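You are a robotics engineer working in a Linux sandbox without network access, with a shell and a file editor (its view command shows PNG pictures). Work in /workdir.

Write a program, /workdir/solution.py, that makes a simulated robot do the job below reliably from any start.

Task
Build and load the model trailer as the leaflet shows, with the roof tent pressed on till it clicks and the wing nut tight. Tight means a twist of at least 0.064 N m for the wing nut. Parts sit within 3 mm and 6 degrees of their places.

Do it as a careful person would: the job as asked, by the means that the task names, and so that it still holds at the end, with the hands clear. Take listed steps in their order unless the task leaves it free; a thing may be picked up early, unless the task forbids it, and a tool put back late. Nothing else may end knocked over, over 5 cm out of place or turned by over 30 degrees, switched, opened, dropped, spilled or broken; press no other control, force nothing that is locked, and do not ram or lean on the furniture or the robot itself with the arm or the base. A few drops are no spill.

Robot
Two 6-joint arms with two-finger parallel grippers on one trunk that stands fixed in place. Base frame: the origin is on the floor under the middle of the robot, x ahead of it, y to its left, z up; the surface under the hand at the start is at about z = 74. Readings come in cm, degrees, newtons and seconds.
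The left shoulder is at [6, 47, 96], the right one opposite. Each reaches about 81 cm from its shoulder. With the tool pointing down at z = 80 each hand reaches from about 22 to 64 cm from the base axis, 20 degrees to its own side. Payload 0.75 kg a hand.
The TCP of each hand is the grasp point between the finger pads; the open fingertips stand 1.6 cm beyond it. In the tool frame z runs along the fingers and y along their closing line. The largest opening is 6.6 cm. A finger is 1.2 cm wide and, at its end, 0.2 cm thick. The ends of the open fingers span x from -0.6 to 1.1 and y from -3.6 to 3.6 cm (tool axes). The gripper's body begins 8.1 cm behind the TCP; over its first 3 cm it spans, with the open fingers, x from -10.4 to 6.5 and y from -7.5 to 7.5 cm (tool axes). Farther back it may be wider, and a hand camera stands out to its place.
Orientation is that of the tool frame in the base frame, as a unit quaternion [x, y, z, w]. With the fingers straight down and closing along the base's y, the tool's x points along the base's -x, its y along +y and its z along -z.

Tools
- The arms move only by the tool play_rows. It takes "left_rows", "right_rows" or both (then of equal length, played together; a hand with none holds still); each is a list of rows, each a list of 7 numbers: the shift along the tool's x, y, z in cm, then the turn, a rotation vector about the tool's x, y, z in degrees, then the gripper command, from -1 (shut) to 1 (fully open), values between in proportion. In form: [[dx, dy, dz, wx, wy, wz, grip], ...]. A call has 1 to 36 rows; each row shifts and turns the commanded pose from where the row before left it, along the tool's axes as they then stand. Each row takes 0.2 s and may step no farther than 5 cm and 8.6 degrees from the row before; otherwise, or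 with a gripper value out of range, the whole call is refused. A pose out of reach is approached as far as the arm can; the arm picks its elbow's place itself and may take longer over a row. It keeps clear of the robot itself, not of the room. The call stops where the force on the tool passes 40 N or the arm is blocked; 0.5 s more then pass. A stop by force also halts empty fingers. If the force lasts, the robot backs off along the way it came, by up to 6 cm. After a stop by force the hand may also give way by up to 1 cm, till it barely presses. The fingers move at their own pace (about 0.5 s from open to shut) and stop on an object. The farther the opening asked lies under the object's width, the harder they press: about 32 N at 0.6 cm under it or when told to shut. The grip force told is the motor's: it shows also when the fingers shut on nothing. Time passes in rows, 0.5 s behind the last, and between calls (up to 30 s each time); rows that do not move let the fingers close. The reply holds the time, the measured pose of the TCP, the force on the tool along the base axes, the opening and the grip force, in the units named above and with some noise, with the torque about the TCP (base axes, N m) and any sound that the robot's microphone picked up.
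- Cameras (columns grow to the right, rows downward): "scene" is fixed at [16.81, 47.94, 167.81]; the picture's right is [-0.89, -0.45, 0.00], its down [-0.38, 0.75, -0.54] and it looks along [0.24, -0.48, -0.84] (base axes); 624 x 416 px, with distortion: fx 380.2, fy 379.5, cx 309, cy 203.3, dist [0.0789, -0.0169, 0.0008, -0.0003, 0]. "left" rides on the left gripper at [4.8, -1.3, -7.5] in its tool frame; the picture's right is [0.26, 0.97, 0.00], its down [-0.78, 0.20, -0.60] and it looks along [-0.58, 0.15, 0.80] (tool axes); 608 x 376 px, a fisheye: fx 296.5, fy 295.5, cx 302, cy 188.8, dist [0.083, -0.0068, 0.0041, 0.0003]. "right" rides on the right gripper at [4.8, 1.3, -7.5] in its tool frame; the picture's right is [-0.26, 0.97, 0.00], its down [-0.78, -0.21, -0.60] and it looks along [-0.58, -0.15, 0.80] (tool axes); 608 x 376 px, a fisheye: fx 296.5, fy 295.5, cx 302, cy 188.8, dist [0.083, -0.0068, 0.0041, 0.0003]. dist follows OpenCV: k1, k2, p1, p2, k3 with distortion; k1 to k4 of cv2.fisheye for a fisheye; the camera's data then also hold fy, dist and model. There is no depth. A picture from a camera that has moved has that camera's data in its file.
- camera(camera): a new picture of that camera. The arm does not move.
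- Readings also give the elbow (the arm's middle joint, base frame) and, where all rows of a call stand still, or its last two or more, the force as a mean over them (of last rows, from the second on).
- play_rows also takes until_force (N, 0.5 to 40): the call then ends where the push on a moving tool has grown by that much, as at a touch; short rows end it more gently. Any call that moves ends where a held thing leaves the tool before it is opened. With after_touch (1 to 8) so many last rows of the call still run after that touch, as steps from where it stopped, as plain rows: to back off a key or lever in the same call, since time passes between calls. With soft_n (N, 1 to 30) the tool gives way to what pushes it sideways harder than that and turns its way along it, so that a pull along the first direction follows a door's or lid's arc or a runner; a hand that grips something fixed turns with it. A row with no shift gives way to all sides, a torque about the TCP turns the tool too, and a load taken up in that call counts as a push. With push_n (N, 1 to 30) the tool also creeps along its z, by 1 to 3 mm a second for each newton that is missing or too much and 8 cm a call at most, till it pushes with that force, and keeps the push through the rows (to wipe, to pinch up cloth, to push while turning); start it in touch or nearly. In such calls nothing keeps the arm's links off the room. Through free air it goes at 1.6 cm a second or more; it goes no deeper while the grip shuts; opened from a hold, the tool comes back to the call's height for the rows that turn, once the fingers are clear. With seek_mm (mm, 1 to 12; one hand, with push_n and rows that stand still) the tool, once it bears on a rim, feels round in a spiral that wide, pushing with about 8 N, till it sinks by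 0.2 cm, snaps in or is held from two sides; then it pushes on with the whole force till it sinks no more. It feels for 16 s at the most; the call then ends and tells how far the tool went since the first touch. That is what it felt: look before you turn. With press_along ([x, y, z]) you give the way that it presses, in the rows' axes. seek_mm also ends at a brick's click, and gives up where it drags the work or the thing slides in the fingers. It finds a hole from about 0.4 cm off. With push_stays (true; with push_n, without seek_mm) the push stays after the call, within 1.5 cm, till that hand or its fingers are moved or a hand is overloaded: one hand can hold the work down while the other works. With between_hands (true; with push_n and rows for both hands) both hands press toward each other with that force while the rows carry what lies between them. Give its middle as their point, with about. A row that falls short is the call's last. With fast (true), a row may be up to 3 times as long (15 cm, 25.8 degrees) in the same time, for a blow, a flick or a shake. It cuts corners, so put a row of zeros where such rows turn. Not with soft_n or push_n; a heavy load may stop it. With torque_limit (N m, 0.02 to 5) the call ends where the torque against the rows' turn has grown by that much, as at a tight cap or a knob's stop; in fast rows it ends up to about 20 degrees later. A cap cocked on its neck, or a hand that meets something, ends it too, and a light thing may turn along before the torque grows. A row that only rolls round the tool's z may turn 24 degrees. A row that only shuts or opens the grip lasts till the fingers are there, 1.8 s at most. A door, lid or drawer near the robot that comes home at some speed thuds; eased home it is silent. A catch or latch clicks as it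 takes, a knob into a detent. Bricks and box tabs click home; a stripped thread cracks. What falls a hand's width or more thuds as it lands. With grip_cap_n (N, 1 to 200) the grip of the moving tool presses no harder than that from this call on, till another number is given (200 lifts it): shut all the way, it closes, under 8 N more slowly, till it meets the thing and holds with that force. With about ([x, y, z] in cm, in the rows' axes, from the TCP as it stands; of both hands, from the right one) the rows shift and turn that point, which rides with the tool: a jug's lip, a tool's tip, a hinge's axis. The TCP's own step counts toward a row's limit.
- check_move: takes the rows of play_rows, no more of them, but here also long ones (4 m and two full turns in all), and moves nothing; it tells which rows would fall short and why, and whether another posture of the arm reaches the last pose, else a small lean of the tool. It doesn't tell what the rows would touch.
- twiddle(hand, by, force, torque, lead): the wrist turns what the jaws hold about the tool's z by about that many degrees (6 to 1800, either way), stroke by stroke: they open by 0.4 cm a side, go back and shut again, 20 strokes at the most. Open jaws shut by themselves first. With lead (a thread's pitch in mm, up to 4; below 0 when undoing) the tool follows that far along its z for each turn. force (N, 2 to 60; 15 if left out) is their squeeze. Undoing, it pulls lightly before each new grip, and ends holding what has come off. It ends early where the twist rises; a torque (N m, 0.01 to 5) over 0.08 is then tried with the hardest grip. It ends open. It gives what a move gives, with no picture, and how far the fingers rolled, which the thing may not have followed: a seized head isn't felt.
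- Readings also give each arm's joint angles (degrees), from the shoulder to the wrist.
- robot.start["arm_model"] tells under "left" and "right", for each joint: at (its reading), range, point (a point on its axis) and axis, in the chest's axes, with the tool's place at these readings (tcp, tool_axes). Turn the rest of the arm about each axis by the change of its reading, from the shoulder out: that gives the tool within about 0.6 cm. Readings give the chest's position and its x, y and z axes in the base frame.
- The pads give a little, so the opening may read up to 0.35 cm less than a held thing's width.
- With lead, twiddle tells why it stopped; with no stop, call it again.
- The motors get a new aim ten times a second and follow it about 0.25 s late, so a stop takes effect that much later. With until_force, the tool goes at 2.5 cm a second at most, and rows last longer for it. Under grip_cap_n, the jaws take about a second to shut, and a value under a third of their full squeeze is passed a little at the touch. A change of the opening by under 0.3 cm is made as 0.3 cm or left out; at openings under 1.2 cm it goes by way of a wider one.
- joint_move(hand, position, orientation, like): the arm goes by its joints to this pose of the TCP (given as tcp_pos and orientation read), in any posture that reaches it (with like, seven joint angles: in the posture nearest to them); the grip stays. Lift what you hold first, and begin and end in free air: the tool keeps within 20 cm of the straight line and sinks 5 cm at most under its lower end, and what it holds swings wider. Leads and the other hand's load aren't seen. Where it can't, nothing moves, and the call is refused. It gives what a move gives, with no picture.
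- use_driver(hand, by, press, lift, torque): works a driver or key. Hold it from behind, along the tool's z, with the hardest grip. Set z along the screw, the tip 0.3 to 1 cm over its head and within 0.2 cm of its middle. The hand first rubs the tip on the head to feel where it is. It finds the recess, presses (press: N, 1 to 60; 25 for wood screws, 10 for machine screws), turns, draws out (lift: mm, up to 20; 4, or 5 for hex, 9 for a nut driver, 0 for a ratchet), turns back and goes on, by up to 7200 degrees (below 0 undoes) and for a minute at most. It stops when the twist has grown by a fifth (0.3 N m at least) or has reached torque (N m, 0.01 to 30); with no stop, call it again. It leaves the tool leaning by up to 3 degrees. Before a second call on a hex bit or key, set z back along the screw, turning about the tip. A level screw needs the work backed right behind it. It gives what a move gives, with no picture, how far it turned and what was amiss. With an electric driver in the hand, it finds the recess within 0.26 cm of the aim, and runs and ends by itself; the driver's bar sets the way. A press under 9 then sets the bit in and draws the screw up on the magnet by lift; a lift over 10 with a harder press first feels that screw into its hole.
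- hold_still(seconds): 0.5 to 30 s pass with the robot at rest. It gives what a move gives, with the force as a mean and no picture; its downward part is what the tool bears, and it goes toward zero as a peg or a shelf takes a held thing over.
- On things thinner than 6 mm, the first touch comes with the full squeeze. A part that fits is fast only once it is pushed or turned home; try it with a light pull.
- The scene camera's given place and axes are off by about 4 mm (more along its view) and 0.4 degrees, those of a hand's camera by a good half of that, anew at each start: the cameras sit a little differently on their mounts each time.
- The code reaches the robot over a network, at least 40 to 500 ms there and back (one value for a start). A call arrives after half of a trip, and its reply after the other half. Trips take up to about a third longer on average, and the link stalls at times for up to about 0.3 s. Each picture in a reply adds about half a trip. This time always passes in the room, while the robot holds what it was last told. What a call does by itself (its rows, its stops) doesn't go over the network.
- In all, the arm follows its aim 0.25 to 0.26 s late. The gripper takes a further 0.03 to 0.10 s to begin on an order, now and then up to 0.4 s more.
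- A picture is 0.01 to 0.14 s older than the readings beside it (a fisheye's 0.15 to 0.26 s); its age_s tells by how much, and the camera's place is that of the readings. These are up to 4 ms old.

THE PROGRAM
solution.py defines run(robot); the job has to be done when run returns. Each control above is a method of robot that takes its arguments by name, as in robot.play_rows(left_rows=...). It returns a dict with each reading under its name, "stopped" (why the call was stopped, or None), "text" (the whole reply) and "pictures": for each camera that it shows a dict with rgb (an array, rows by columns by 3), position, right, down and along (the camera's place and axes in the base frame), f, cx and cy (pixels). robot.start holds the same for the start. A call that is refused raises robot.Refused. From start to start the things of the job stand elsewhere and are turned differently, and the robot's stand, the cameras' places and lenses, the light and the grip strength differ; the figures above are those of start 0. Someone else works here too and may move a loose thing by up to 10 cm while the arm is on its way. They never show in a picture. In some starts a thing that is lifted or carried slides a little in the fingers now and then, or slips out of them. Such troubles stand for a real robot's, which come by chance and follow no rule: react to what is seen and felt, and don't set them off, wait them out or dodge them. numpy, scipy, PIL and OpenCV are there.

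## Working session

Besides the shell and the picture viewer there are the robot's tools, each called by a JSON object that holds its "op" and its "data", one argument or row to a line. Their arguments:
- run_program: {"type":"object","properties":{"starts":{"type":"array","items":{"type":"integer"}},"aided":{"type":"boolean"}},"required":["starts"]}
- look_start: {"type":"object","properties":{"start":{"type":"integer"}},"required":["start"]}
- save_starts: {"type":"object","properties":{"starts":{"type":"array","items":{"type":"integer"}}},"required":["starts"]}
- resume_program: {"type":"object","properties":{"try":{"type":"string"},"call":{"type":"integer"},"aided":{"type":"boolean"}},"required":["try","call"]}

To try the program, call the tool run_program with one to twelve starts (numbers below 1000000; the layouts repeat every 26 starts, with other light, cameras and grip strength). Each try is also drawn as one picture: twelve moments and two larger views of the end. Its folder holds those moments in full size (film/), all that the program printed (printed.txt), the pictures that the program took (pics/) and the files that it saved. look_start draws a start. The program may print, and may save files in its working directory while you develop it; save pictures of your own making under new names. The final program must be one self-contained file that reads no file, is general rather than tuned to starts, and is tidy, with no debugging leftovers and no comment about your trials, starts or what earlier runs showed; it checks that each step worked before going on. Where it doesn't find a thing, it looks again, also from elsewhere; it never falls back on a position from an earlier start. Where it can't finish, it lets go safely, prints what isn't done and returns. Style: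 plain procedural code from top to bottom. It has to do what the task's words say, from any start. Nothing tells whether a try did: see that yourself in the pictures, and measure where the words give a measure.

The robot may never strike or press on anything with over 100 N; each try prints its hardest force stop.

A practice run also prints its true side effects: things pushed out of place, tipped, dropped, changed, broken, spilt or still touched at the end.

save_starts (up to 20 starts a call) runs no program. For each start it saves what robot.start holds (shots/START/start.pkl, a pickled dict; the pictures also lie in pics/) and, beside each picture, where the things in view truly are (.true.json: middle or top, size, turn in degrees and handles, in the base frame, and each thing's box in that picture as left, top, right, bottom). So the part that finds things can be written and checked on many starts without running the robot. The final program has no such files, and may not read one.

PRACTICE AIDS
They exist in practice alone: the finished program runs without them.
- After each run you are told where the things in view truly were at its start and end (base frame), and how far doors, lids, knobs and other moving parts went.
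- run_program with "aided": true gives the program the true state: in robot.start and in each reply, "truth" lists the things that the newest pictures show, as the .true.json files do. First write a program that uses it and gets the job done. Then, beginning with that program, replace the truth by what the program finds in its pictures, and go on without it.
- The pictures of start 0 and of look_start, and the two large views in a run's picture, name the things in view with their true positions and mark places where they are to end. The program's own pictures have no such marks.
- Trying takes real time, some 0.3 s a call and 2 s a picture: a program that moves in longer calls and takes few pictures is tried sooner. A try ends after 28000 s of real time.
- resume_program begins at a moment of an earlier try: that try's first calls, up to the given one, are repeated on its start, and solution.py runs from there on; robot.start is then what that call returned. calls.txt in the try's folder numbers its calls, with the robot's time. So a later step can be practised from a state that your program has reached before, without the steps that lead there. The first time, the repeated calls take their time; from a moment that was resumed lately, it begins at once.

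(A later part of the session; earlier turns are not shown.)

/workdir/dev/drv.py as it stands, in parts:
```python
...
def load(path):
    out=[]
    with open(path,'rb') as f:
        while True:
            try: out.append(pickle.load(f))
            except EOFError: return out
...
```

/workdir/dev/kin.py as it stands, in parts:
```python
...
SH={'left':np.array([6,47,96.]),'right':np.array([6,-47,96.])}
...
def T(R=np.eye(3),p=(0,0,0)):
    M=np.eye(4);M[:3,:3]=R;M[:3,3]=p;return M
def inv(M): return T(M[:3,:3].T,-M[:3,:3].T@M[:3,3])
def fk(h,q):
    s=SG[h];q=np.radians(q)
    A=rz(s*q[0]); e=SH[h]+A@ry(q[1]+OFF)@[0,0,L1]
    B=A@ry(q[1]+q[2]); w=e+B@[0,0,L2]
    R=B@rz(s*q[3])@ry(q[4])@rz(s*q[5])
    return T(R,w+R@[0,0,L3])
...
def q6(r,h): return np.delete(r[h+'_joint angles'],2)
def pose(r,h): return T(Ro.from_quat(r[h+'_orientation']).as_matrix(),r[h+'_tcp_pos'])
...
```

View /workdir/start0/pics/000_scene.png

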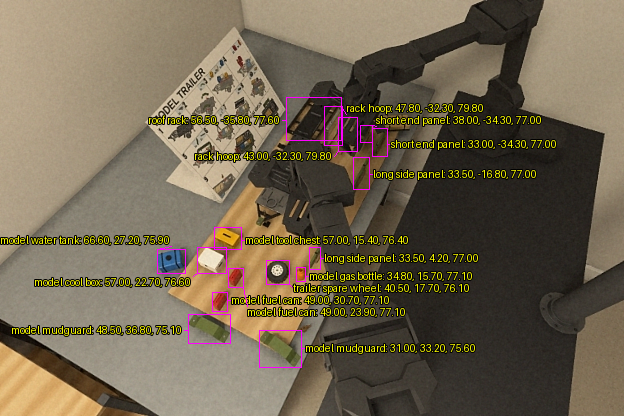

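```bash
cd /workdir; cat dev/sheet.py; ls runs/007_start0 runs/007_start0/pics | head -120; cat runs/007_start0/printed.txt | head -150
```

```text
import sys,cv2,numpy as np
from drv import load
def pics(log):
    return [(k['camera'],r['pictures'][k['camera']]) for n,k,r in log if n=='camera']
def sheet(ims,out,cols=3,labels=None,s=1):
    o=[]
    for i,im in enumerate(ims):
        im=cv2.resize(np.ascontiguousarray(im[:,:,::-1]),(int(608*s),int(376*s)),interpolation=cv2.INTER_CUBIC)
        cv2.putText(im,str(labels[i] if labels is not None else i),(4,18),0,0.6,(0,255,255),2);o.append(im)
    while len(o)%cols:o.append(o[0]*0)
    cv2.imwrite(out,np.vstack([np.hstack(o[i:i+cols]) for i in range(0,len(o),cols)]))
def gam(im,g=0.6): return (255*(im/255.)**g).astype(np.uint8)
if __name__=='__main__':
    P=pics(load(f'../runs/{sys.argv[1]}/log.pkl'));idx=eval(sys.argv[2]);idx=[i for i in idx if i<len(P)]
    sheet([gam(P[i][1]['rgb'],.7) for i in idx],'../v/a.png',int(sys.argv[3]),idx,float(sys.argv[4]) if len(sys.argv)>4 else 1)
runs/007_start0:
calls.txt
film
film.png
log.pkl
pics
printed.txt
solution.py

runs/007_start0/pics:
000_left.json
000_left.png
000_right.json
000_right.png
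000_scene.json
000_scene.png
005_right.json
005_right.png
008_right.json
008_right.png
011_right.json
011_right.png
015_right.json
015_right.png
019_right.json
019_right.png
023_left.json
023_left.png
026_left.json
026_left.png
030_left.json
030_left.png
037_right.json
037_right.png
041_right.json
041_right.png
045_right.json
045_right.png
048_right.json
048_right.png
051_right.json
051_right.png
055_right.json
055_right.png
059_right.json
059_right.png
063_left.json
063_left.png
066_left.json
066_left.png
070_left.json
070_left.png
077_right.json
077_right.png
081_right.json
081_right.png
085_right.json
085_right.png
088_right.json
088_right.png
093_right.json
093_right.png
097_right.json
097_right.png
101_right.json
101_right.png
105_right.json
105_right.png
108_left.json
108_left.png
112_left.json
112_left.png
115_left.json
115_left.png
124_right.json
124_right.png
127_right.json
127_right.png
131_right.json
131_right.png
133_right.json
133_right.png
137_right.json
137_right.png
141_right.json
141_right.png
146_left.json
146_left.png
149_left.json
149_left.png
153_left.json
153_left.png
157_left.json
157_left.png
160_left.json
160_left.png
164_right.json
164_right.png
168_right.json
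168_right.png
171_right.json
171_right.png
175_right.json
175_right.png
176_scene.json
176_scene.png
right [33.5, -16.8, 88] [-0.08  0.1  -0.38] [-0.5  0.3 -0.1] [5.2, 6.5, -0.7] 2.6 None 
  width 2.6 0.0 []
pic 0 right 
right [33.5, -16.8, 78.8] [0.18 0.24 0.71] [ 0.5 -0.5 -0.1] [0.3, 1.2, 2.3] 2.6 None 
  width 2.6 0.0 []
pic 1 right 
  width 0.49 32.6 []
pic 2 right panel
right [33.5, -16.8, 81] [-0.35  0.2  -0.64] [-0.2  0.4  0. ] [0.2, 1.8, -4.7] 0.48 None 
right [33.5, -16.8, 90] [-0.15 -0.18 -0.79] [-0.8  0.6 -0.3] [1.2, 0.3, -3.3] 0.48 None 
  width 0.48 32.1 []
pic 3 right 
right [36, -5, 98] [ 0.08 -0.18  0.17] [-0.1  0.   0.3] [-4.9, -7.1, -3.1] 0.48 None 
  width 0.48 32.0 []
pic 4 right 
pic 5 left ([36, -5, 96], [0, 1, 0])
pic 6 left ([40, -5, 96], [0, 1, -0.2])
pic 7 left ([32, -5, 96], [-0.5, 1, -0.2])
right [33.5, -16.8, 88] [-0.04  0.12 -0.37] [-0.5  0.5 -0.4] [3.4, 5.4, -2.1] 0.48 None 
right [33.5, -16.8, 81] [0.08 0.31 0.56] [ 0.5 -0.6  0.1] [0.4, 0.1, 2.3] 0.48 None 
  width 0.48 32.5 []
pic 8 right 
right [33.5, -16.8, 78.7] [0.46 0.67 1.76] [ 1.5 -1.3  0.2] [-3.6, -2.9, 23.8] 0.49 None 
  width 2.69 0.1 []
right [33.5, -16.8, 92] [-0.17 -0.08 -0.67] [-0.7  0.6 -0.2] [0.2, -0.2, -3.3] 2.69 None 
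pic 9 right 
right [43, -32.3, 92] [ 0.14  0.16 -0.46] [ 0.1  1.  -0.2] [7.1, 3.4, -1.0] 2.69 None 
  width 2.69 0.0 []
pic 10 right 
right [43, -32.3, 84] [0.14 0.29 0.6 ] [ 0.8 -0.2 -0.1] [0.5, 1.3, 1.6] 2.69 None 
  width 2.69 0.1 []
pic 11 right 
  width 0.8 31.9 []
pic 12 right hoop
right [43, -32.3, 86] [-0.37  0.13 -0.75] [ 0.3  1.2 -0.1] [2.3, 0.6, -5.4] 0.78 None 
STOP stopped in row 3 (right hand): the held thing left the tool; the commanded pose is now the measured one
right [43, -32.3, 98] [0. 0. 0.] [0. 0. 0.] [-1.0, 0.1, 0.1] 0.0 stopped in row 3 (right hand): the held thing left the tool; the commanded pose is now the measured one 
  width 0.0 24.9 []
pic 13 right 
right [36, -5, 102] [-0.29 -0.1  -0.11] [-0.3 -0.4  0.2] [-6.7, -8.6, -3.7] 0.0 None 
  width 0.0 25.0 []
pic 14 right 
pic 15 left ([36, -5, 97], [0, 1, 0])
pic 16 left ([40, -5, 95], [0, 1, -0.1])
pic 17 left ([32, -5, 96], [-0.6, 1, -0.1])
right [43, -32.3, 98] [ 0.03  0.04 -0.5 ] [-0.4  0.6 -0.1] [6.7, 2.7, -0.1] 0.0 None 
right [43, -32.3, 86] [0.21 0.09 0.48] [ 0.1 -0.5  0.4] [1.2, -0.2, 1.9] 0.0 None 
  width 0.0 24.5 []
pic 18 right 
right [43, -32.3, 83.9] [0.17 0.1  0.47] [ 0.1 -0.5  0.3] [0.7, 0.3, 2.0] 0.0 None 
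  width 2.6 0.1 []
right [43, -32.3, 92] [-0.12 -0.09 -0.98] [-0.4  0.8  0.1] [0.9, 0.1, -4.2] 2.6 None 
pic 19 right 
right [56.5, -41.3, 90] [-0.07 -0.03  0.18] [ 0.1  0.2 -0.6] [-7.5, -0.9, -0.8] 2.6 None 
  width 2.6 0.1 []
pic 20 right 
right [56.5, -35.8, 88] [-0.04  0.05  0.06] [0.  0.6 0.4] [-8.7, -1.8, 0.4] 6.6 None 
  width 6.6 0.1 []
pic 21 right 
right [51.5, -35.8, 88] [ 0.09 -0.1  -0.76] [-0.1  1.  -0. ] [9.0, 0.8, -1.8] 2.02 None 
right [51.5, -35.8, 77.9] [ 0.16 -0.11  0.59] [ 0.1 -0.4 -0.1] [1.8, 0.2, 1.8] 2.02 None 
  width 2.02 0.1 []
pic 22 right 
  width 0.41 32.3 []
right [51.5, -35.8, 80] [-0.55 -0.25 -1.22] [-0.4  1.7 -0.3] [-0.1, 0.3, -5.8] 0.41 None 
  width 0.41 32.1 []
pic 23 right rack
right [51.5, -35.8, 94] [-0.11 -0.13 -1.16] [-0.4  1.4 -0.3] [1.1, 0.3, -3.9] 0.41 None 
  width 0.41 32.3 []
pic 24 right 
right [36, -8, 102] [-0.38  0.14 -0.03] [-0.4 -0.5  0.1] [-6.3, -7.7, -3.1] 0.41 None 
  width 0.41 32.2 []
pic 25 right 
pic 26 left ([41, -3, 100], [0, 1, 0])
pic 27 left ([41, -3, 100], [0, 1, -0.5])
pic 28 left ([41, -3, 100], [-0.4, 1, 0.6])
STOP stopped in row 3 (left hand): the force on the tool passed its limit at 40 N (the readings are from after the stop); the commanded pose is now the measured one
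right [51.5, -35.8, 94] [ 0.37 -0.85 -0.16] [ 1.   0.2 -2. ] [10.0, 1.4, -1.6] 0.41 None 
right [51.5, -35.8, 80] [ 0.61 -0.46  1.27] [ 1.7 -1.2 -1.8] [0.8, 0.0, 1.5] 0.41 None 
right [51.5, -35.8, 77.8] [ 0.62 -0.43  1.18] [ 1.7 -1.2 -1.7] [0.5, -0.3, 1.3] 0.41 None 
  width 2.01 0.1 []
right [51.5, -35.8, 92] [-0.19 -0.67 -0.26] [ 1.3  0.2 -1.6] [0.7, 0.3, -2.8] 2.01 None 
pic 29 right 
right [50, -12.3, 92] [ 0.93 -0.52  1.18] [ 1.2 -0.9 -1.8] [-9.4, -7.3, -2.9] 2.01 None 
  width 2.01 0.1 []
pic 30 right 
right [50, -9.65, 83.2] [ 1.22 -0.69  1.37] [ 1.  -0.7 -1.8] [-7.9, -7.5, 1.7] 2.01 None 
  width 2.01 0.0 []
pic 31 right 
  width 0.0 25.0 []
pic 32 right rib
right [45, -5, 83.1] [ 1.61 -0.66  0.47] [ 0.4 -0.7 -1.9] [7.7, 8.1, -0.7] 0.0 None 
  width 0.0 24.5 []
pic 33 right 
  width 2.01 0.1 []
right [45, -5, 95] [ 1.42 -0.73  1.06] [ 0.6 -0.9 -2.1] [-2.1, -2.3, 1.4] 6.6 None 
  width 6.6 0.1 []
pic 34 right 
right [30, -30, 102] [ 0.3  -0.19  0.46] [ 1.1 -1.  -1.9] [3.5, 3.7, 1.3] 6.6 None 
pic 35 left ([27, 27, 74.5], [0, 0.05, 1])
pic 36 left ([27, 27, 74.5], [1, 0, 0.9])
pic 37 left ([27, 27, 74.5], [0, 1, 0.7])
pic 38 left ([27, 27, 74.5], [1, -1, 0.7])
pic 39 left ([27, 27, 74.5], [0, -1, 0.8])
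pic 40 right ([31.7, -45.5, 76], [0, 0.05, 1])
pic 41 right ([31.7, -45.5, 76], [1, 0, 1.2])
pic 42 right ([31.7, -45.5, 76], [0, -1, 0.8])
pic 43 right ([31.7, -45.5, 76], [-1, -1, 0.9])
pic 44 scene 
```

```bash
cd /workdir; cat shots/0/pics/000_scene.true.json | python3 -c "
import json,sys
d=json.load(sys.stdin)
print(type(d))
for x in (d if isinstance(d,list) else d.get('things',d)): print(x)
"; python3 - <<'E'
import pickle
d=pickle.load(open('/workdir/shots/0/start.pkl','rb'))
print(d.keys())
print(d['text'][:3000])
print(d['arm_model']['right'])
E
```

```text
<class 'dict'>
{'name': 'model water tank', 'centre': [66.6, 27.2, 75.9], 'size': [4.2, 5.6, 3.9], 'yaw': -46.0, 'tilt': 0, 'foot_top_z': [74.0, 77.9], 'box': [157, 249, 185, 273]}
{'name': 'model cool box', 'centre': [57.0, 22.7, 76.6], 'size': [4.1, 5.5, 3.4], 'yaw': -90.0, 'tilt': 0, 'foot_top_z': [74.9, 78.3], 'box': [197, 247, 226, 273]}
{'name': 'model tool chest', 'centre': [57.0, 15.4, 76.4], 'size': [3.4, 5.8, 3.1], 'yaw': -90.0, 'tilt': 0, 'foot_top_z': [74.9, 78.0], 'box': [214, 227, 241, 249]}
{'name': 'model gas bottle', 'centre': [34.8, 15.7, 77.1], 'size': [2.2, 2.2, 4.4], 'yaw': -174.0, 'tilt': 0, 'foot_top_z': [74.9, 79.3], 'box': [296, 267, 305, 281]}
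{'name': 'model fuel can', 'centre': [49.0, 30.7, 77.1], 'size': [3.4, 1.6, 4.5], 'yaw': -90.0, 'tilt': 0, 'foot_top_z': [74.9, 79.4], 'box': [212, 292, 227, 311]}
{'name': 'model mudguard', 'centre': [48.5, 36.8, 75.1], 'size': [10.2, 2.6, 2.2], 'yaw': -179.0, 'tilt': 0, 'foot_top_z': [74.0, 76.2], 'box': [188, 314, 230, 343]}
{'name': 'long side panel', 'centre': [33.5, 4.2, 77.0], 'size': [17.6, 0.6, 3.9], 'yaw': -90.0, 'tilt': 0, 'foot_top_z': [75.1, 79.0], 'box': [309, 247, 320, 269]}
{'name': 'short end panel', 'centre': [38.0, -34.3, 77.0], 'size': [10.0, 0.6, 3.9], 'yaw': -90.0, 'tilt': 0, 'foot_top_z': [75.1, 79.0], 'box': [360, 125, 372, 142]}
{'name': 'rack hoop', 'centre': [47.8, -32.3, 79.8], 'size': [12.1, 0.9, 9.4], 'yaw': -90.0, 'tilt': 0, 'foot_top_z': [75.1, 84.5], 'box': [324, 106, 342, 145]}
{'name': 'model fuel can', 'centre': [49.0, 23.9, 77.1], 'size': [3.4, 1.6, 4.5], 'yaw': -90.0, 'tilt': 0, 'foot_top_z': [74.9, 79.4], 'box': [228, 268, 243, 287]}
{'name': 'model mudguard', 'centre': [31.0, 33.2, 75.6], 'size': [10.2, 2.6, 2.2], 'yaw': -7.0, 'tilt': 6, 'foot_top_z': [74.0, 77.3], 'box': [259, 330, 301, 367]}
{'name': 'long side panel', 'centre': [33.5, -16.8, 77.0], 'size': [17.6, 0.6, 3.9], 'yaw': -90.0, 'tilt': 0, 'foot_top_z': [75.1, 79.0], 'box': [353, 157, 369, 189]}
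{'name': 'short end panel', 'centre': [33.0, -34.3, 77.0], 'size': [10.0, 0.6, 3.9], 'yaw': -90.0, 'tilt': 0, 'foot_top_z': [75.1, 79.0], 'box': [372, 128, 387, 156]}
{'name': 'rack hoop', 'centre': [43.0, -32.3, 79.8], 'size': [12.1, 0.9, 9.4], 'yaw': -90.0, 'tilt': 0, 'foot_top_z': [75.1, 84.5], 'box': [338, 117, 357, 151]}
{'name': 'roof rack', 'centre': [56.5, -35.8, 77.6], 'size': [20.2, 10.6, 3.5], 'yaw': -90.0, 'tilt': 0, 'foot_top_z': [75.9, 79.4], 'box': [286, 97, 341, 140]}
{'name': 'trailer spare wheel', 'centre': [40.5, 17.7, 76.1], 'size': [5.7, 5.7, 2.4], 'yaw': -90.0, 'tilt': 0, 'foot_top_z': [74.9, 77.3], 'box': [266, 260, 289, 284]}
dict_keys(['stopped', 'text', 'time', 'left_tcp_pos', 'left_orientation', 'left_wrist_force', 'left_torque', 'left_gripper_width', 'left_grip_force', 'left_joint angles', 'left_elbow', 'right_tcp_pos', 'right_orientation', 'right_wrist_force', 'right_torque', 'right_gripper_width', 'right_grip_force', 'right_joint angles', 'right_elbow', 'chest position', 'chest axes', 'pictures', 'arm_model'])
time: 0.0
left_tcp_pos: [32.57, 13.56, 102.16]
left_orientation: [0.001, 1.0, 0.006, -0.005]
left_wrist_force: [-0.6, -0.1, -0.3]
left_torque: [-0.03, -0.03, -0.01]
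left_gripper_width: 6.6
left_grip_force: 0.1
left_joint angles: [51.5, 14.1, 0.0, 78.7, 0.1, 88.2, 51.3]
left_elbow: [14.2, 36.8, 123.6]
right_tcp_pos: [33.42, -11.06, 100.11]
right_orientation: [-0.003, 1.0, -0.006, -0.005]
right_wrist_force: [0.4, 0.5, 0.1]
right_torque: [-0.03, 0.0, -0.01]
right_gripper_width: 6.6
right_grip_force: 0.1
right_joint angles: [52.6, 19.5, 0.0, 74.8, 0.0, 86.7, 52.3]
right_elbow: [15.49, -34.6, 122.29]
chest position: [-0.0, 0.01, 96.01]
chest axes: [[1.0, 0.0, 0.0], [0.0, 1.0, 0.0], [0.0, 0.0, 1.0]]
{'at': [52.64, 19.47, 0.0, 74.78, 0.05, 86.7, 52.29], 'range': [[-175.0, 175.0], [-104.0, 70.0], [0.0, 0.0], [2.0, 178.0], [-175.0, 175.0], [-105.0, 126.0], [-175.0, 175.0]], 'point': [[6.0, -47.0, -4.81], [6.0, -47.0, 0.0], [6.0, -47.0, 0.0], [15.48, -34.59, 26.3], [27.58, -18.74, 24.82], [33.63, -10.81, 24.07], [33.52, -10.94, 13.6]], 'axis': [[0.0, 0.0, 1.0], [-0.7948, 0.6068, 0.0], [0.0, 0.0, 0.0], [-0.7948, 0.6068, 0.0], [0.6052, 0.7926, -0.0742], [-0.7948, 0.6069, 0.0008], [-0.0108, -0.0128, -0.9999]], 'slides': [False, False, False, False, False, False, False], 'tcp': [33.42, -11.06, 4.1], 'tool_axes': [[-0.9999, -0.0051, 0.0101], [-0.0052, 0.9999, -0.0127], [-0.01, -0.0128, -0.9999]]}
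```

```bash
cd /workdir/dev; python3 sheet.py 007_start0 "[0,2,4,10,12,21,25,30,31,34,35,40]" 3 1
```

```text
(no output)
```

View /workdir/v/a.png

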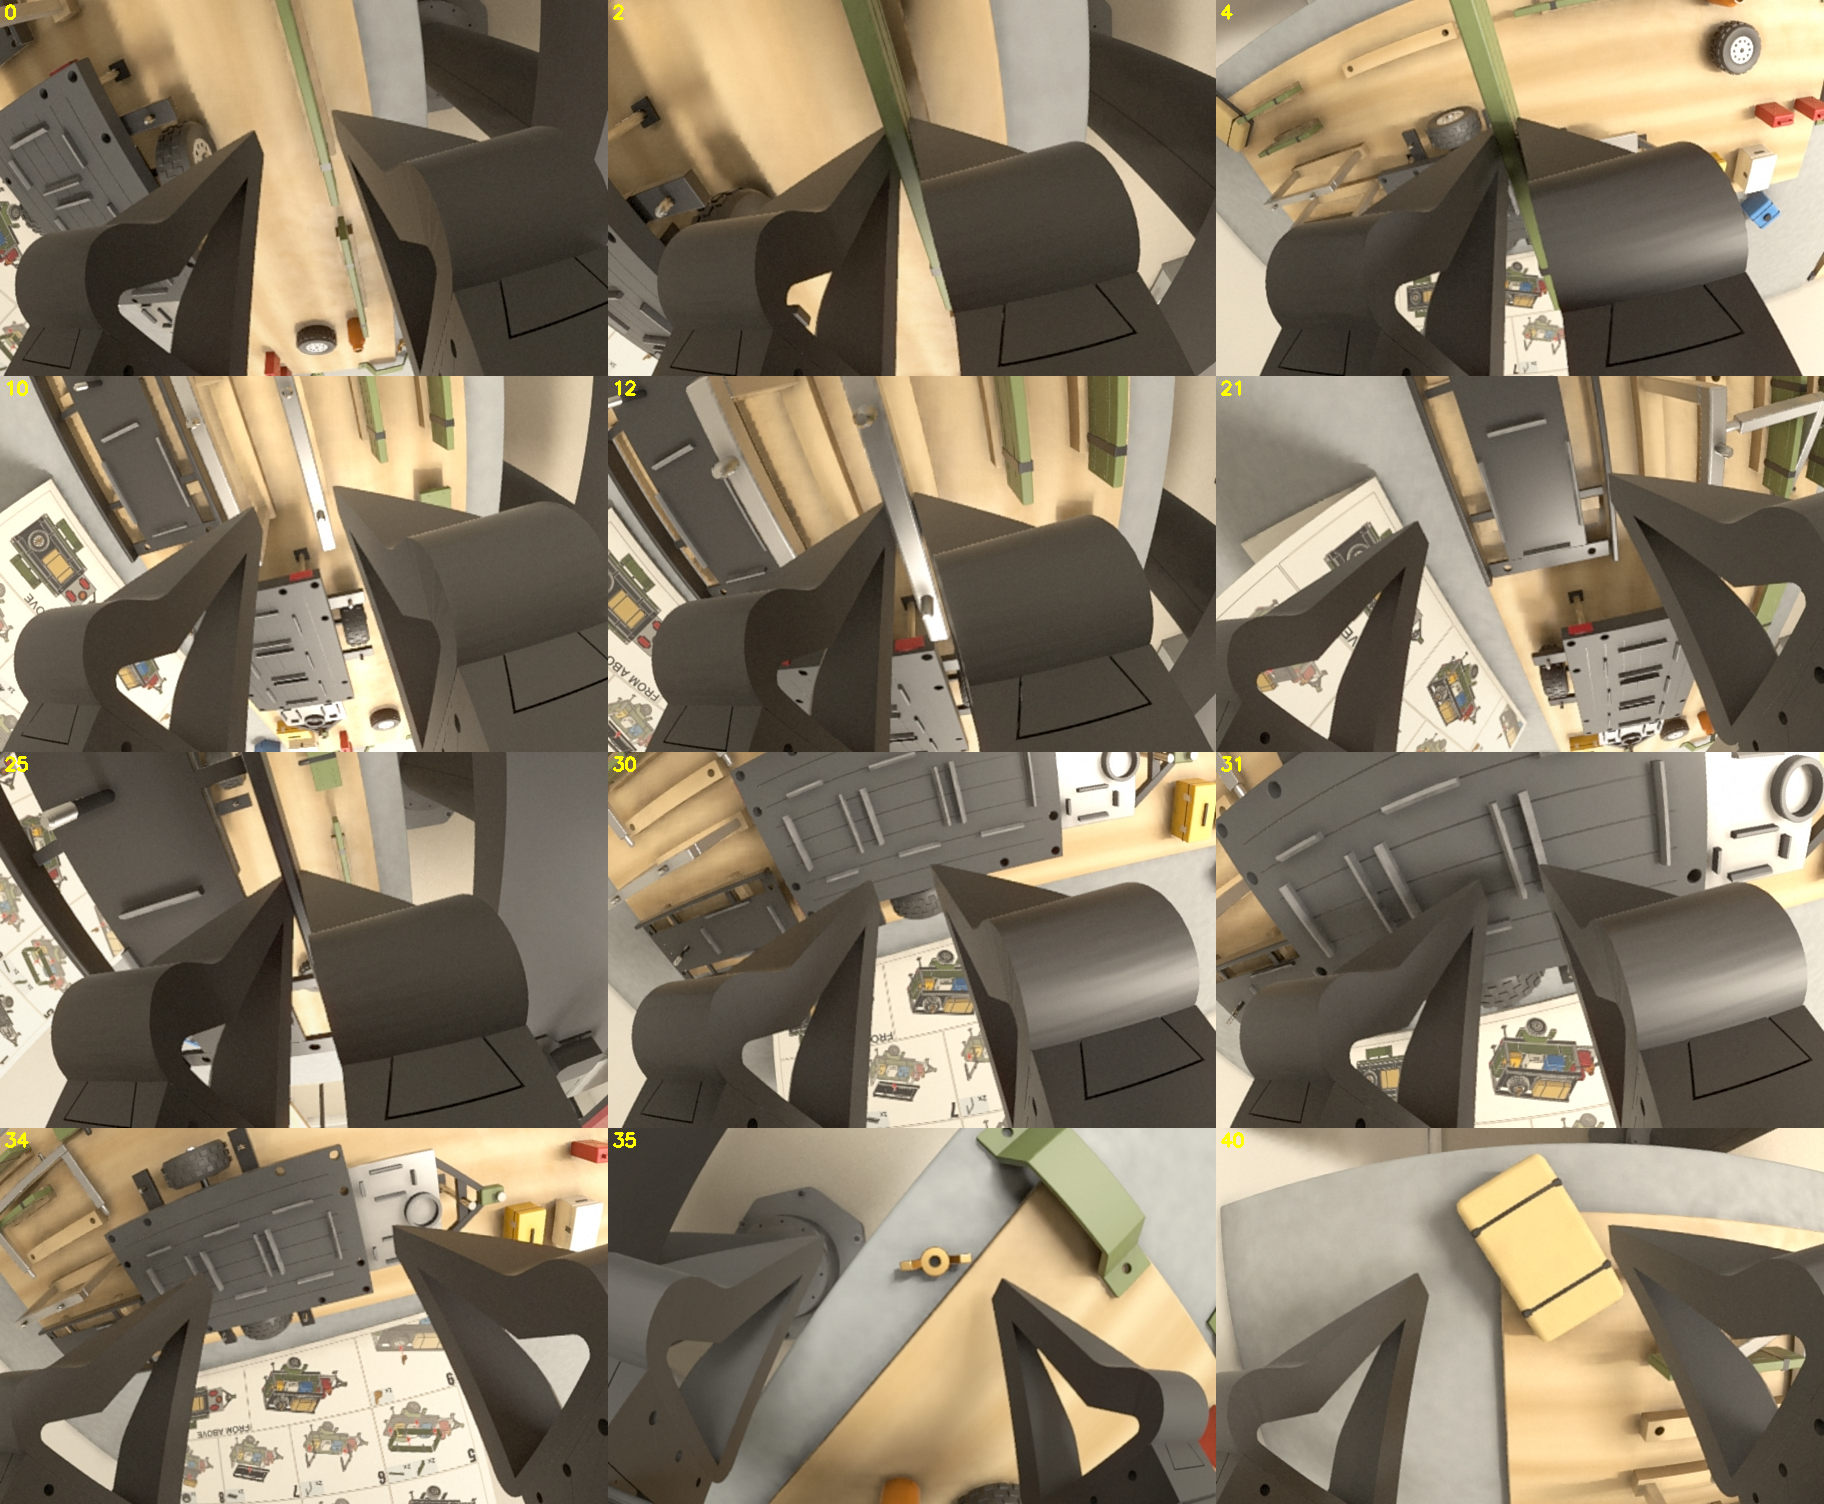

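```bash
cd /workdir/dev; python3 - <<'E'
from drv import *
np.set_printoptions(suppress=True,linewidth=200,precision=3)
L=load('../runs/007_start0/log.pkl')
p=L[0][2]['pictures']['right']
print({k:v for k,v in p.items() if k!='rgb'})
prev=L[0][2]
for n,k,r in L[1:70]:
    if n=='camera':
        h=k['camera'];c=r['pictures'][h]
        C=T(np.array([c['right'],c['down'],c['along']]).T,c['position'])
        X=inv(pose(prev,h))@C
        print('   cam',h,X[:3,3],np.degrees(Ro.from_matrix(X[:3,:3]).as_rotvec()),c['age_s'],r['taken'])
    else:
        h='right' if 'right_rows' in k else 'left'
        rows=np.array(k[h+'_rows'])
        print(r['time'],h,len(rows),np.abs(rows[:,:6]).sum().round(2),r[h+'_tcp_pos'],q6(r,h),(fk(h,q6(r,h))[:3,3]-r[h+'_tcp_pos']),'| other',r[('left' if h=='right' else 'right')+'_tcp_pos'])
        prev=r
print(L[3][2]['text'])
E
```

```text
{'position': array([ 28.72,  -9.68, 107.62]), 'right': array([ 0.25 ,  0.968, -0.016]), 'down': array([ 0.783, -0.193,  0.592]), 'along': array([ 0.57 , -0.16 , -0.806]), 'f': 296.5, 'cx': 302.0, 'cy': 188.8, 'fy': 295.5, 'dist': array([ 0.083, -0.007,  0.004,  0.   ]), 'model': 'fisheye', 'age_s': 0.192}
1.5 left 4 24.23 [28.02, 29.85, 102.28] [ 37.9 -14.5 112.7   0.1  82.   37.9] [-0.009 -0.029 -0.012] | other [33.42, -11.06, 100.11]
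4.6 right 12 111.45 [33.5, -16.19, 87.5] [ 47.7  18.1 102.3   1.4  58.5 -41.9] [-0.023  0.006 -0.022] | other [27.91, 29.99, 102.16]
5.7 right 2 0.0 [33.51, -16.23, 87.5] [ 47.6  18.1 102.4   1.4  58.4 -42. ] [ 0.004 -0.022 -0.067] | other [27.9, 29.99, 102.15]
   cam right [ 4.725  1.275 -7.521] [-25.662 -33.364 100.734] 0.202 
8.0 right 7 10.26 [33.8, -16.13, 79.39] [ 47.5  27.1 106.4   1.5  44.1 -42.1] [ 0.042  0.054 -0.047] | other [27.89, 30.01, 102.14]
9.1 right 2 0.0 [33.79, -16.14, 79.35] [ 47.5  27.1 106.5   1.5  44.  -42.1] [ 0.029  0.037 -0.044] | other [27.88, 30.01, 102.14]
   cam right [ 4.702  1.242 -7.474] [-25.666 -33.292 100.769] 0.193 
10.8 right 3 0.0 [33.34, -16.06, 79.25] [ 48.   27.2 106.6   1.5  44.3 -41.7] [ 0.069  0.048 -0.06 ] | other [27.88, 30.03, 102.13]
   cam right [ 4.718  1.248 -7.474] [-25.532 -33.349 100.769] 0.197 
12.7 right 5 2.45 [33.26, -16.15, 80.24] [ 47.9  25.9 106.3   1.8  46.4 -42.1] [ 0.037  0.038 -0.014] | other [27.87, 30.03, 102.13]
14.0 right 3 10.03 [33.42, -16.45, 89.09] [ 47.5  16.5 101.3   1.4  61.5 -41.9] [ 0.002  0.011 -0.015] | other [27.87, 30.03, 102.12]
15.1 right 2 0.0 [33.42, -16.45, 89.13] [ 47.5  16.5 101.2   1.4  61.6 -41.9] [ 0.018  0.029 -0.009] | other [27.86, 30.04, 102.12]
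   cam right [ 4.71   1.285 -7.521] [-25.578 -33.352 100.731] 0.224 
18.4 right 12 112.95 [36.07, -4.6, 98.01] [54.1 33.2 56.6  1.5 88.6 54.1] [ 0.001  0.034 -0.073] | other [27.88, 30.04, 102.1]
19.6 right 2 0.0 [36.09, -4.57, 98.04] [54.1 33.2 56.4  1.5 88.6 54.1] [0.021 0.06  0.004] | other [27.88, 30.04, 102.1]
   cam right [ 4.75   1.33  -7.464] [-25.72  -33.493 100.755] 0.212 
24.7 left 21 238.39 [35.35, 4.16, 95.69] [  39.4   19.4  103.9   76.5   48.3 -116.2] [-0.003 -0.056 -0.075] | other [36.1, -4.53, 98.06]
25.6 left 1 0.0 [35.43, 4.07, 95.7] [  39.4   19.5  103.7   76.6   48.3 -116.2] [-0.005 -0.038 -0.031] | other [36.1, -4.52, 98.06]
   cam left [ 4.906 -1.252 -7.52 ] [-31.275 -23.946  72.495] 0.236 
27.1 left 2 21.76 [38.98, -0.23, 94.47] [  39.1   31.6   93.5   90.9   52.7 -127.9] [ 0.007 -0.076 -0.077] | other [36.1, -4.52, 98.05]
28.0 left 1 0.0 [39.0, -0.27, 94.49] [  39.    31.7   93.4   91.1   52.9 -128.2] [ 0.064 -0.027 -0.055] | other [36.1, -4.51, 98.05]
   cam left [ 4.894 -1.26  -7.493] [-31.249 -23.921  72.412] 0.213 
34.8 left 29 349.35 [28.26, -1.66, 94.56] [  72.6   18.6  119.9 -145.5   36.6  106.8] [ 0.074 -0.022 -0.023] | other [36.11, -4.49, 98.03]
35.7 left 1 0.0 [28.23, -1.67, 94.57] [  72.6   18.6  119.9 -145.7   36.6  106.8] [ 0.077 -0.039 -0.018] | other [36.11, -4.49, 98.02]
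   cam left [ 4.901 -1.311 -7.488] [-31.219 -23.904  72.422] 0.227 
40.6 left 20 296.21 [28.0, 29.99, 101.63] [ 37.8 -14.3 113.8  -0.2  81.   37.7] [ 0.023  0.015 -0.028] | other [36.12, -4.47, 98.03]
43.7 right 12 114.96 [33.54, -16.17, 87.51] [ 47.6  18.2 102.1   1.4  58.6 -41.7] [ 0.04  -0.008 -0.013] | other [27.98, 29.96, 101.77]
45.4 right 5 7.81 [33.69, -16.04, 81.44] [ 47.7  24.4 106.    1.4  47.1 -42.1] [ 0.028  0.034 -0.019] | other [27.99, 29.95, 101.8]
46.5 right 2 0.0 [33.69, -16.05, 81.39] [ 47.7  24.5 106.    1.4  47.  -42.1] [ 0.035  0.05  -0.04 ] | other [27.99, 29.95, 101.82]
   cam right [ 4.736  1.252 -7.461] [-25.569 -33.383 100.739] 0.197 
48.4 right 5 2.56 [34.08, -15.7, 80.34] [ 47.6  25.9 106.1   1.4  44.2 -42.3] [ 0.073  0.036 -0.001] | other [28.02, 29.94, 101.85]
49.9 right 3 0.0 [33.82, -16.12, 79.05] [ 47.5  27.5 106.6   1.5  43.4 -42.1] [ 0.015  0.029 -0.065] | other [28.02, 29.94, 101.87]
51.2 right 3 14.82 [33.4, -16.34, 91.21] [ 47.6  14.9  99.3   1.4  65.  -41.8] [ 0.025  0.031 -0.052] | other [28.03, 29.94, 101.88]
   cam right [ 4.726  1.297 -7.49 ] [-25.501 -33.197 100.874] 0.196 
53.1 right 5 27.29 [43.49, -31.76, 91.42] [ 21.3  13.6 100.8   1.9  64.8 -68.5] [ 0.016  0.027 -0.054] | other [28.03, 29.93, 101.9]
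54.2 right 2 0.0 [43.47, -31.76, 91.43] [ 21.3  13.6 100.8   2.   64.8 -68.5] [ 0.025  0.057 -0.063] | other [28.03, 29.95, 101.91]
   cam right [ 4.726  1.284 -7.453] [-25.599 -33.33  100.701] 0.218 
56.4 right 6 9.03 [43.49, -31.71, 84.48] [ 21.3  19.5 107.1   2.3  51.3 -68.8] [ 0.011  0.003 -0.067] | other [28.04, 29.95, 101.93]
57.5 right 2 0.0 [43.43, -31.73, 84.41] [ 21.3  19.5 107.2   2.3  51.2 -68.8] [ 0.042  0.011 -0.039] | other [28.04, 29.95, 101.94]
   cam right [ 4.74   1.273 -7.478] [-25.695 -33.255 100.806] 0.194 
59.2 right 3 0.0 [43.39, -31.73, 84.38] [ 21.3  19.5 107.3   2.3  51.2 -68.8] [ 0.021 -0.013 -0.052] | other [28.04, 29.95, 101.95]
   cam right [ 4.74   1.293 -7.474] [-25.642 -33.298 100.805] 0.208 
61.2 right 5 2.26 [42.98, -31.85, 85.13] [ 21.4  18.7 106.7   2.3  53.8 -68.7] [ 0.065  0.064 -0.003] | other [28.05, 29.93, 101.97]
63.0 right 3 13.52 [42.95, -31.92, 97.41] [ 21.1   8.9  95.2   2.2  75.2 -68.9] [ 0.02  -0.019  0.007] | other [28.08, 29.91, 101.97]
64.1 right 2 0.0 [42.95, -31.92, 97.41] [ 21.1   8.9  95.2   2.2  75.2 -68.9] [ 0.02  -0.019  0.007] | other [28.08, 29.92, 101.96]
   cam right [ 4.708  1.259 -7.487] [-25.584 -33.294 100.784] 0.218 
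67.5 right 12 130.04 [35.71, -4.51, 101.73] [54.6 33.4 49.   1.1 95.9 54.6] [ 0.016 -0.002 -0.007] | other [28.06, 29.93, 101.94]
68.6 right 2 0.0 [35.74, -4.51, 101.74] [54.6 33.5 48.9  1.  95.9 54.7] [ 0.036  0.009 -0.056] | other [28.05, 29.93, 101.93]
   cam right [ 4.79   1.284 -7.45 ] [-25.719 -33.365 100.712] 0.199 
73.6 left 20 236.7 [35.46, 4.0, 96.46] [  39.4   19.   102.8   75.1   48.7 -114.3] [ 0.053 -0.033 -0.096] | other [35.76, -4.49, 101.76]
74.5 left 1 0.0 [35.51, 3.96, 96.49] [  39.4   19.   102.6   75.1   48.7 -114.3] [ 0.073 -0.05  -0.005] | other [35.76, -4.49, 101.76]
   cam left [ 4.903 -1.234 -7.468] [-31.272 -23.922  72.529] 0.206 
75.8 left 2 16.41 [39.34, 0.02, 93.64] [  39.4   31.2   91.9   83.2   49.8 -121.1] [ 0.02  -0.052 -0.035] | other [35.77, -4.49, 101.76]
76.7 left 1 0.0 [39.36, -0.07, 93.69] [  39.4   31.3   91.8   83.4   49.8 -121.2] [ 0.049 -0.01  -0.077] | other [35.78, -4.49, 101.75]
   cam left [ 4.894 -1.243 -7.493] [-31.165 -23.962  72.474] 0.212 
82.7 left 25 269.31 [28.02, -1.83, 95.21] [  72.8   15.7  116.8 -131.7   26.2  102.4] [ 0.013 -0.052 -0.013] | other [35.81, -4.48, 101.73]
83.5 left 1 0.0 [27.88, -1.86, 95.24] [  72.8   15.6  116.9 -132.6   26.1  102.8] [ 0.048 -0.075  0.031] | other [35.81, -4.48, 101.73]
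   cam left [ 4.873 -1.264 -7.477] [-31.181 -23.857  72.391] 0.213 
88.2 left 18 272.56 [28.0, 29.96, 101.51] [ 37.8 -13.8 113.5   0.   81.3  37.6] [ 0.04  -0.056  0.004] | other [35.81, -4.48, 101.71]
91.3 right 12 131.3 [43.38, -31.84, 97.38] [ 21.5   9.6  94.4   1.2  75.  -68.1] [ 0.04   0.015 -0.051] | other [27.99, 29.93, 101.7]
92.6 right 3 13.53 [43.56, -31.89, 86.36] [ 21.4  17.4 106.    1.3  54.3 -68.5] [ 0.057  0.028 -0.022] | other [28.0, 29.93, 101.72]
93.6 right 2 0.0 [43.51, -31.91, 86.26] [ 21.4  17.4 106.2   1.3  54.1 -68.5] [ 0.054  0.026 -0.009] | other [28.0, 29.93, 101.74]
   cam right [ 4.734  1.259 -7.469] [-25.671 -33.289 100.659] 0.193 
95.6 right 5 2.37 [43.52, -31.9, 84.25] [ 21.4  19.6 107.4   1.4  50.7 -68.5] [ 0.032  0.022 -0.036] | other [28.01, 29.93, 101.76]
97.0 right 3 0.0 [43.5, -31.91, 84.15] [ 21.4  19.7 107.4   1.4  50.7 -68.2] [ 0.032  0.025 -0.006] | other [28.02, 29.92, 101.78]
98.1 right 2 9.14 [43.23, -32.01, 90.9] [ 21.3  13.5 102.    1.3  63.7 -68.5] [ 0.073 -0.01  -0.039] | other [28.02, 29.92, 101.79]
   cam right [ 4.709  1.24  -7.489] [-25.672 -33.228 100.817] 0.201 
99.8 right 4 25.74 [56.9, -41.12, 90.03] [  6.   33.9  70.8   1.6  73.7 -83.3] [ 0.054  0.014 -0.074] | other [28.03, 29.92, 101.81]
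100.9 right 2 0.0 [57.02, -41.11, 90.03] [  6.   34.1  70.4   1.6  73.9 -83.4] [ 0.035  0.016 -0.048] | other [28.03, 29.9, 101.81]
time: 5.7
left_tcp_pos: [27.9, 29.99, 102.15]
left_orientation: [0.0, 1.0, 0.001, -0.003]
left_wrist_force: [3.1, -3.4, 0.8]
left_mean force: [3.73, -3.14, 2.01]
left_torque: [0.12, 0.11, 0.02]
left_gripper_width: 6.6
left_grip_force: 0.0
left_joint angles: [37.7, -14.7, 0.0, 113.1, 0.1, 81.9, 37.7]
left_elbow: [4.59, 48.09, 126.49]
right_tcp_pos: [33.51, -16.23, 87.5]
right_orientation: [-0.7, 0.714, 0.011, 0.01]
right_wrist_force: [4.6, 6.0, -1.7]
right_mean force: [4.71, 5.82, -1.63]
right_torque: [-0.11, 0.13, -0.01]
right_gripper_width: 2.6
right_grip_force: 0.0
right_joint angles: [47.6, 18.1, 0.0, 102.4, 1.4, 58.4, -42.0]
right_elbow: [16.08, -35.9, 122.68]
right joints allow a turn about the tool's z of: [210.0, -130.0]
chest position: [-0.0, 0.01, 96.01]
chest axes: [[1.0, 0.0, 0.0], [0.0, 1.0, 0.0], [0.0, 0.0, 1.0]]
```

```bash
cd /workdir/dev; python3 - <<'E'
from drv import *
import kin
from scipy.optimize import least_squares
np.set_printoptions(suppress=True,linewidth=200,precision=3)
D=[]
for run in ('005','006','007'):
    for n,k,r in load(f'../runs/{run}_start0/log.pkl'):
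        if 'left_tcp_pos' in r:
            for h in SH:
                if h+'_rows' in k: D.append((h,q6(r,h),pose(r,h),r[h+'_elbow']))
print(len(D))
def f(x):
    kin.L1,kin.OFF,kin.L2,kin.L3=x[0],np.radians(x[1]),x[2],x[3]
    out=[]
    for h,q,P,e in D:
        M=kin.fk(h,q)@T(p=(x[5],x[6],0));M[2,3]+=x[4]
        out+=[*(M[:3,3]-P[:3,3])/.03,*np.degrees(Ro.from_matrix(M[:3,:3]@P[:3,:3].T).as_rotvec())/.06]
    return np.array(out)
x0=[30.594,11.31,30,20,0,0,0]
print(f(x0).reshape(-1,6).std(0),f(x0).reshape(-1,6).mean(0))
s=least_squares(f,x0);print(s.x,s.fun.reshape(-1,6).std(0),np.sqrt(np.diag(np.linalg.inv(s.jac.T@s.jac))))
E
```

```text
295
[0.908 1.297 1.104 1.094 1.173 1.313] [ 1.001  0.1   -1.441 -0.175  0.001  0.33 ]
[30.58  11.215 30.006 19.969 -0.002 -0.01   0.003] [0.839 0.815 0.973 1.094 1.173 1.313] [0.006 0.009 0.004 0.004 0.007 0.002 0.002]
```

```bash
cd /workdir/dev; df -h /workdir | tail -1; cat meas.py z.py; python3 - <<'E'
import pickle
d=pickle.load(open('ba5c.pkl','rb'))
print(type(d), len(d))
for x in d: print(type(x), list(x.keys())[:60] if isinstance(x,dict) else len(x))
E
python3 sheet.py 005_start0 "range(30)" 5 0.62
```

```text
/dev/vda        252G  1.9G   80G   3% /
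from drv import *;from cam import *
np.set_printoptions(suppress=True,linewidth=200,precision=2)
V,X,mask=pickle.load(open('sfm2.pkl','rb'));V={v['i']:v for v in V}
G=expm(np.array([-1.336,-0.13,1.123,0.004,0.011,0.011]))
for v in V.values(): v['W']=G@v['Cb']
def tri(obs):
    A=np.zeros((3,3));b=np.zeros(3)
    for i,u in obs:
        d=V[i]['W'][:3,:3]@rays(V[i]['c'],u);M=np.eye(3)-np.outer(d,d);A+=M;b+=M@V[i]['W'][:3,3]
    p=np.linalg.solve(A,b);return p,[round(float(np.linalg.norm(proj(V[i]['c'],tf(inv(V[i]['W']),p))-u)),1) for i,u in obs]
if __name__=='__main__':
    o={3:(0,0),4:(972,0),5:(0,601),13:(972,601),2:(0,1202),1:(972,1202)}
    f=lambda *a:[(i,(np.array([x,y])-o[i]+.5)/1.6-.5) for i,x,y in a]
    for ob in [f((4,1275,52),(5,359,1040)),f((4,1359,52),(5,436,1037)),f((4,1566,68),(5,627,1022)),f((4,1650,82),(5,706,1015),(3,675,19)),f((4,1269,179),(5,378,1141),(3,407,23)),f((5,703,1122),(3,647,100)),f((4,1281,482),(3,349,249),(13,1457,942)),f((4,1577,505),(3,567,317)),f((4,1288,554),(3,336,318),(13,1480,1051)),f((4,1349,563),(3,382,334),(13,1558,1037)),f((4,1496,574),(3,492,368)),f((4,1557,576),(3,540,382)),f((4,1217,241),(3,353,63),(13,1322,663))]:
        print(*tri(ob))
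def gridded(i,O,U,Vv,ru,rv,px=30,g=.6,lab=None,W=None,c=None):
    """ortho view of plane O+u*U+v*V, u to the right, v upward"""
    U=np.array(U,float);Vv=np.array(Vv,float);nu=int((ru[1]-ru[0])*px);nv=int((rv[1]-rv[0])*px)
    im=ortho(c or V[i]['c'],V[i]['W'] if W is None else W,np.array(O)+ru[0]*U+rv[1]*Vv,U/px,-Vv/px,nu,nv)
    im=np.ascontiguousarray((255*(im/255.)**g).astype(np.uint8)[:,:,::-1]);ov=im.copy()
    for u in range(int(np.ceil(ru[0])),int(ru[1])+1):
        x=int(round((u-ru[0])*px));cv2.line(ov,(x,0),(x,nv),(255,255,0),1)
    for v in range(int(np.ceil(rv[0])),int(rv[1])+1):
        y=int(round((rv[1]-v)*px));cv2.line(ov,(0,y),(nu,y),(255,255,0),1)
    im=cv2.addWeighted(im,.8,ov,.2,0)
    for u in range(int(np.ceil(ru[0])),int(ru[1])+1): cv2.putText(im,str(u),(int((u-ru[0])*px)-6,nv-4),0,.4,(0,0,255),1)
    for v in range(int(np.ceil(rv[0])),int(rv[1])+1): cv2.putText(im,str(v),(1,int((rv[1]-v)*px)+4),0,.4,(0,0,255),1)
    cv2.putText(im,str(lab or i),(22,16),0,.6,(0,255,255),2);return im
def tile(ims,cols,out='../v/a.png'):
    h=max(i.shape[0] for i in ims);w=max(i.shape[1] for i in ims)
    ims=[np.pad(i,((0,h-i.shape[0]+2),(0,w-i.shape[1]+2),(0,0))) for i in ims]
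    while len(ims)%cols:ims.append(ims[0]*0)
    cv2.imwrite(out,np.vstack([np.hstack(ims[i:i+cols]) for i in range(0,len(ims),cols)]))
def zoom(i,P,half=4,n=380,g=.7,W=None,c=None,up=(0,0,1)):
    W=V[i]['W'] if W is None else W;d=np.array(P)-W[:3,3];d/=np.linalg.norm(d);u=np.cross(d,up);u/=np.linalg.norm(u);v=np.cross(u,d)
    return gridded(i,P,u,v,(-half,half),(-half,half),n/2/half,g,lab='%s e%d'%(i,-np.degrees(np.arcsin(d[2]))),W=W,c=c)
MOUNT0={'right':np.r_[0.11,0.12,0.16,np.radians([-0.2,0.06,0.02])],'left':np.r_[-0.04,0.03,-0.44,np.radians([-0.07,0.2,0.11])]}
def views0(run):
    out=[];last=None
    for n,k,r in load(f'../runs/{run}/log.pkl'):
        if n=='camera':
            h=k['camera'];c=r['pictures'][h];v=dict(h=h,c=c,r=last)
            v['tool']={a:fk(a,ik(a,pose(last,a))+OFF0[a]) for a in SH}
            v['W']=campose(c) if h=='scene' else v['tool'][h]@inv(pose(last,h))@campose(c)@expm(MOUNT0[h]);out.append(v)
        elif 'time' in r:last=r
    return out
from meas import *
def best(P,n=6,maxd=22,mind=0):
    out=[]
    for i,v in V.items():
        q=tf(inv(v['W']),P);u=proj(v['c'],q);d=np.linalg.norm(q)
        if q[2]>0 and mind<d<maxd and 25<u[0]<583 and 22<u[1]<350 and (u[1]<95 or 190<u[0]<400 if i<44 else u[1]<95 or 210<u[0]<400): out.append((d,i))
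    return [i for d,i in sorted(out)[:n]]
def show(items,cols=6,n=310):
    ims=[]
    for P,half,k in items:
        ids=best(P,k);ims+=[zoom(i,P,half,n) for i in ids]+[np.zeros((n,n,3),np.uint8)]*(k-len(ids))
    tile(ims,cols)
<class 'tuple'> 2
<class 'dict'> [0, 1, 2, 3, 4, 5, 6, 7, 8, 9, 10, 11, 12, 13, 14, 15, 16, 17, 18, 19, 20, 21, 22, 23, 24, 25, 26, 27, 28, 29, 30, 31, 32, 33, 34, 35, 36, 37, 38, 39, 40, 41, 42, 43, 45, 46, 47, 48, 49, 50, 51, 52, 53, 54, 55, 56, 57, 58, 59, 60]
<class 'dict'> ['trailer', 'board', 'tank', 'cooler', 'chest', 'can1', 'can2', 'bottle', 'mudguard1', 'side1', 'side2', 'end1', 'end2', 'hoop1', 'hoop2', 'rack', 'wheel', 'tent']
```

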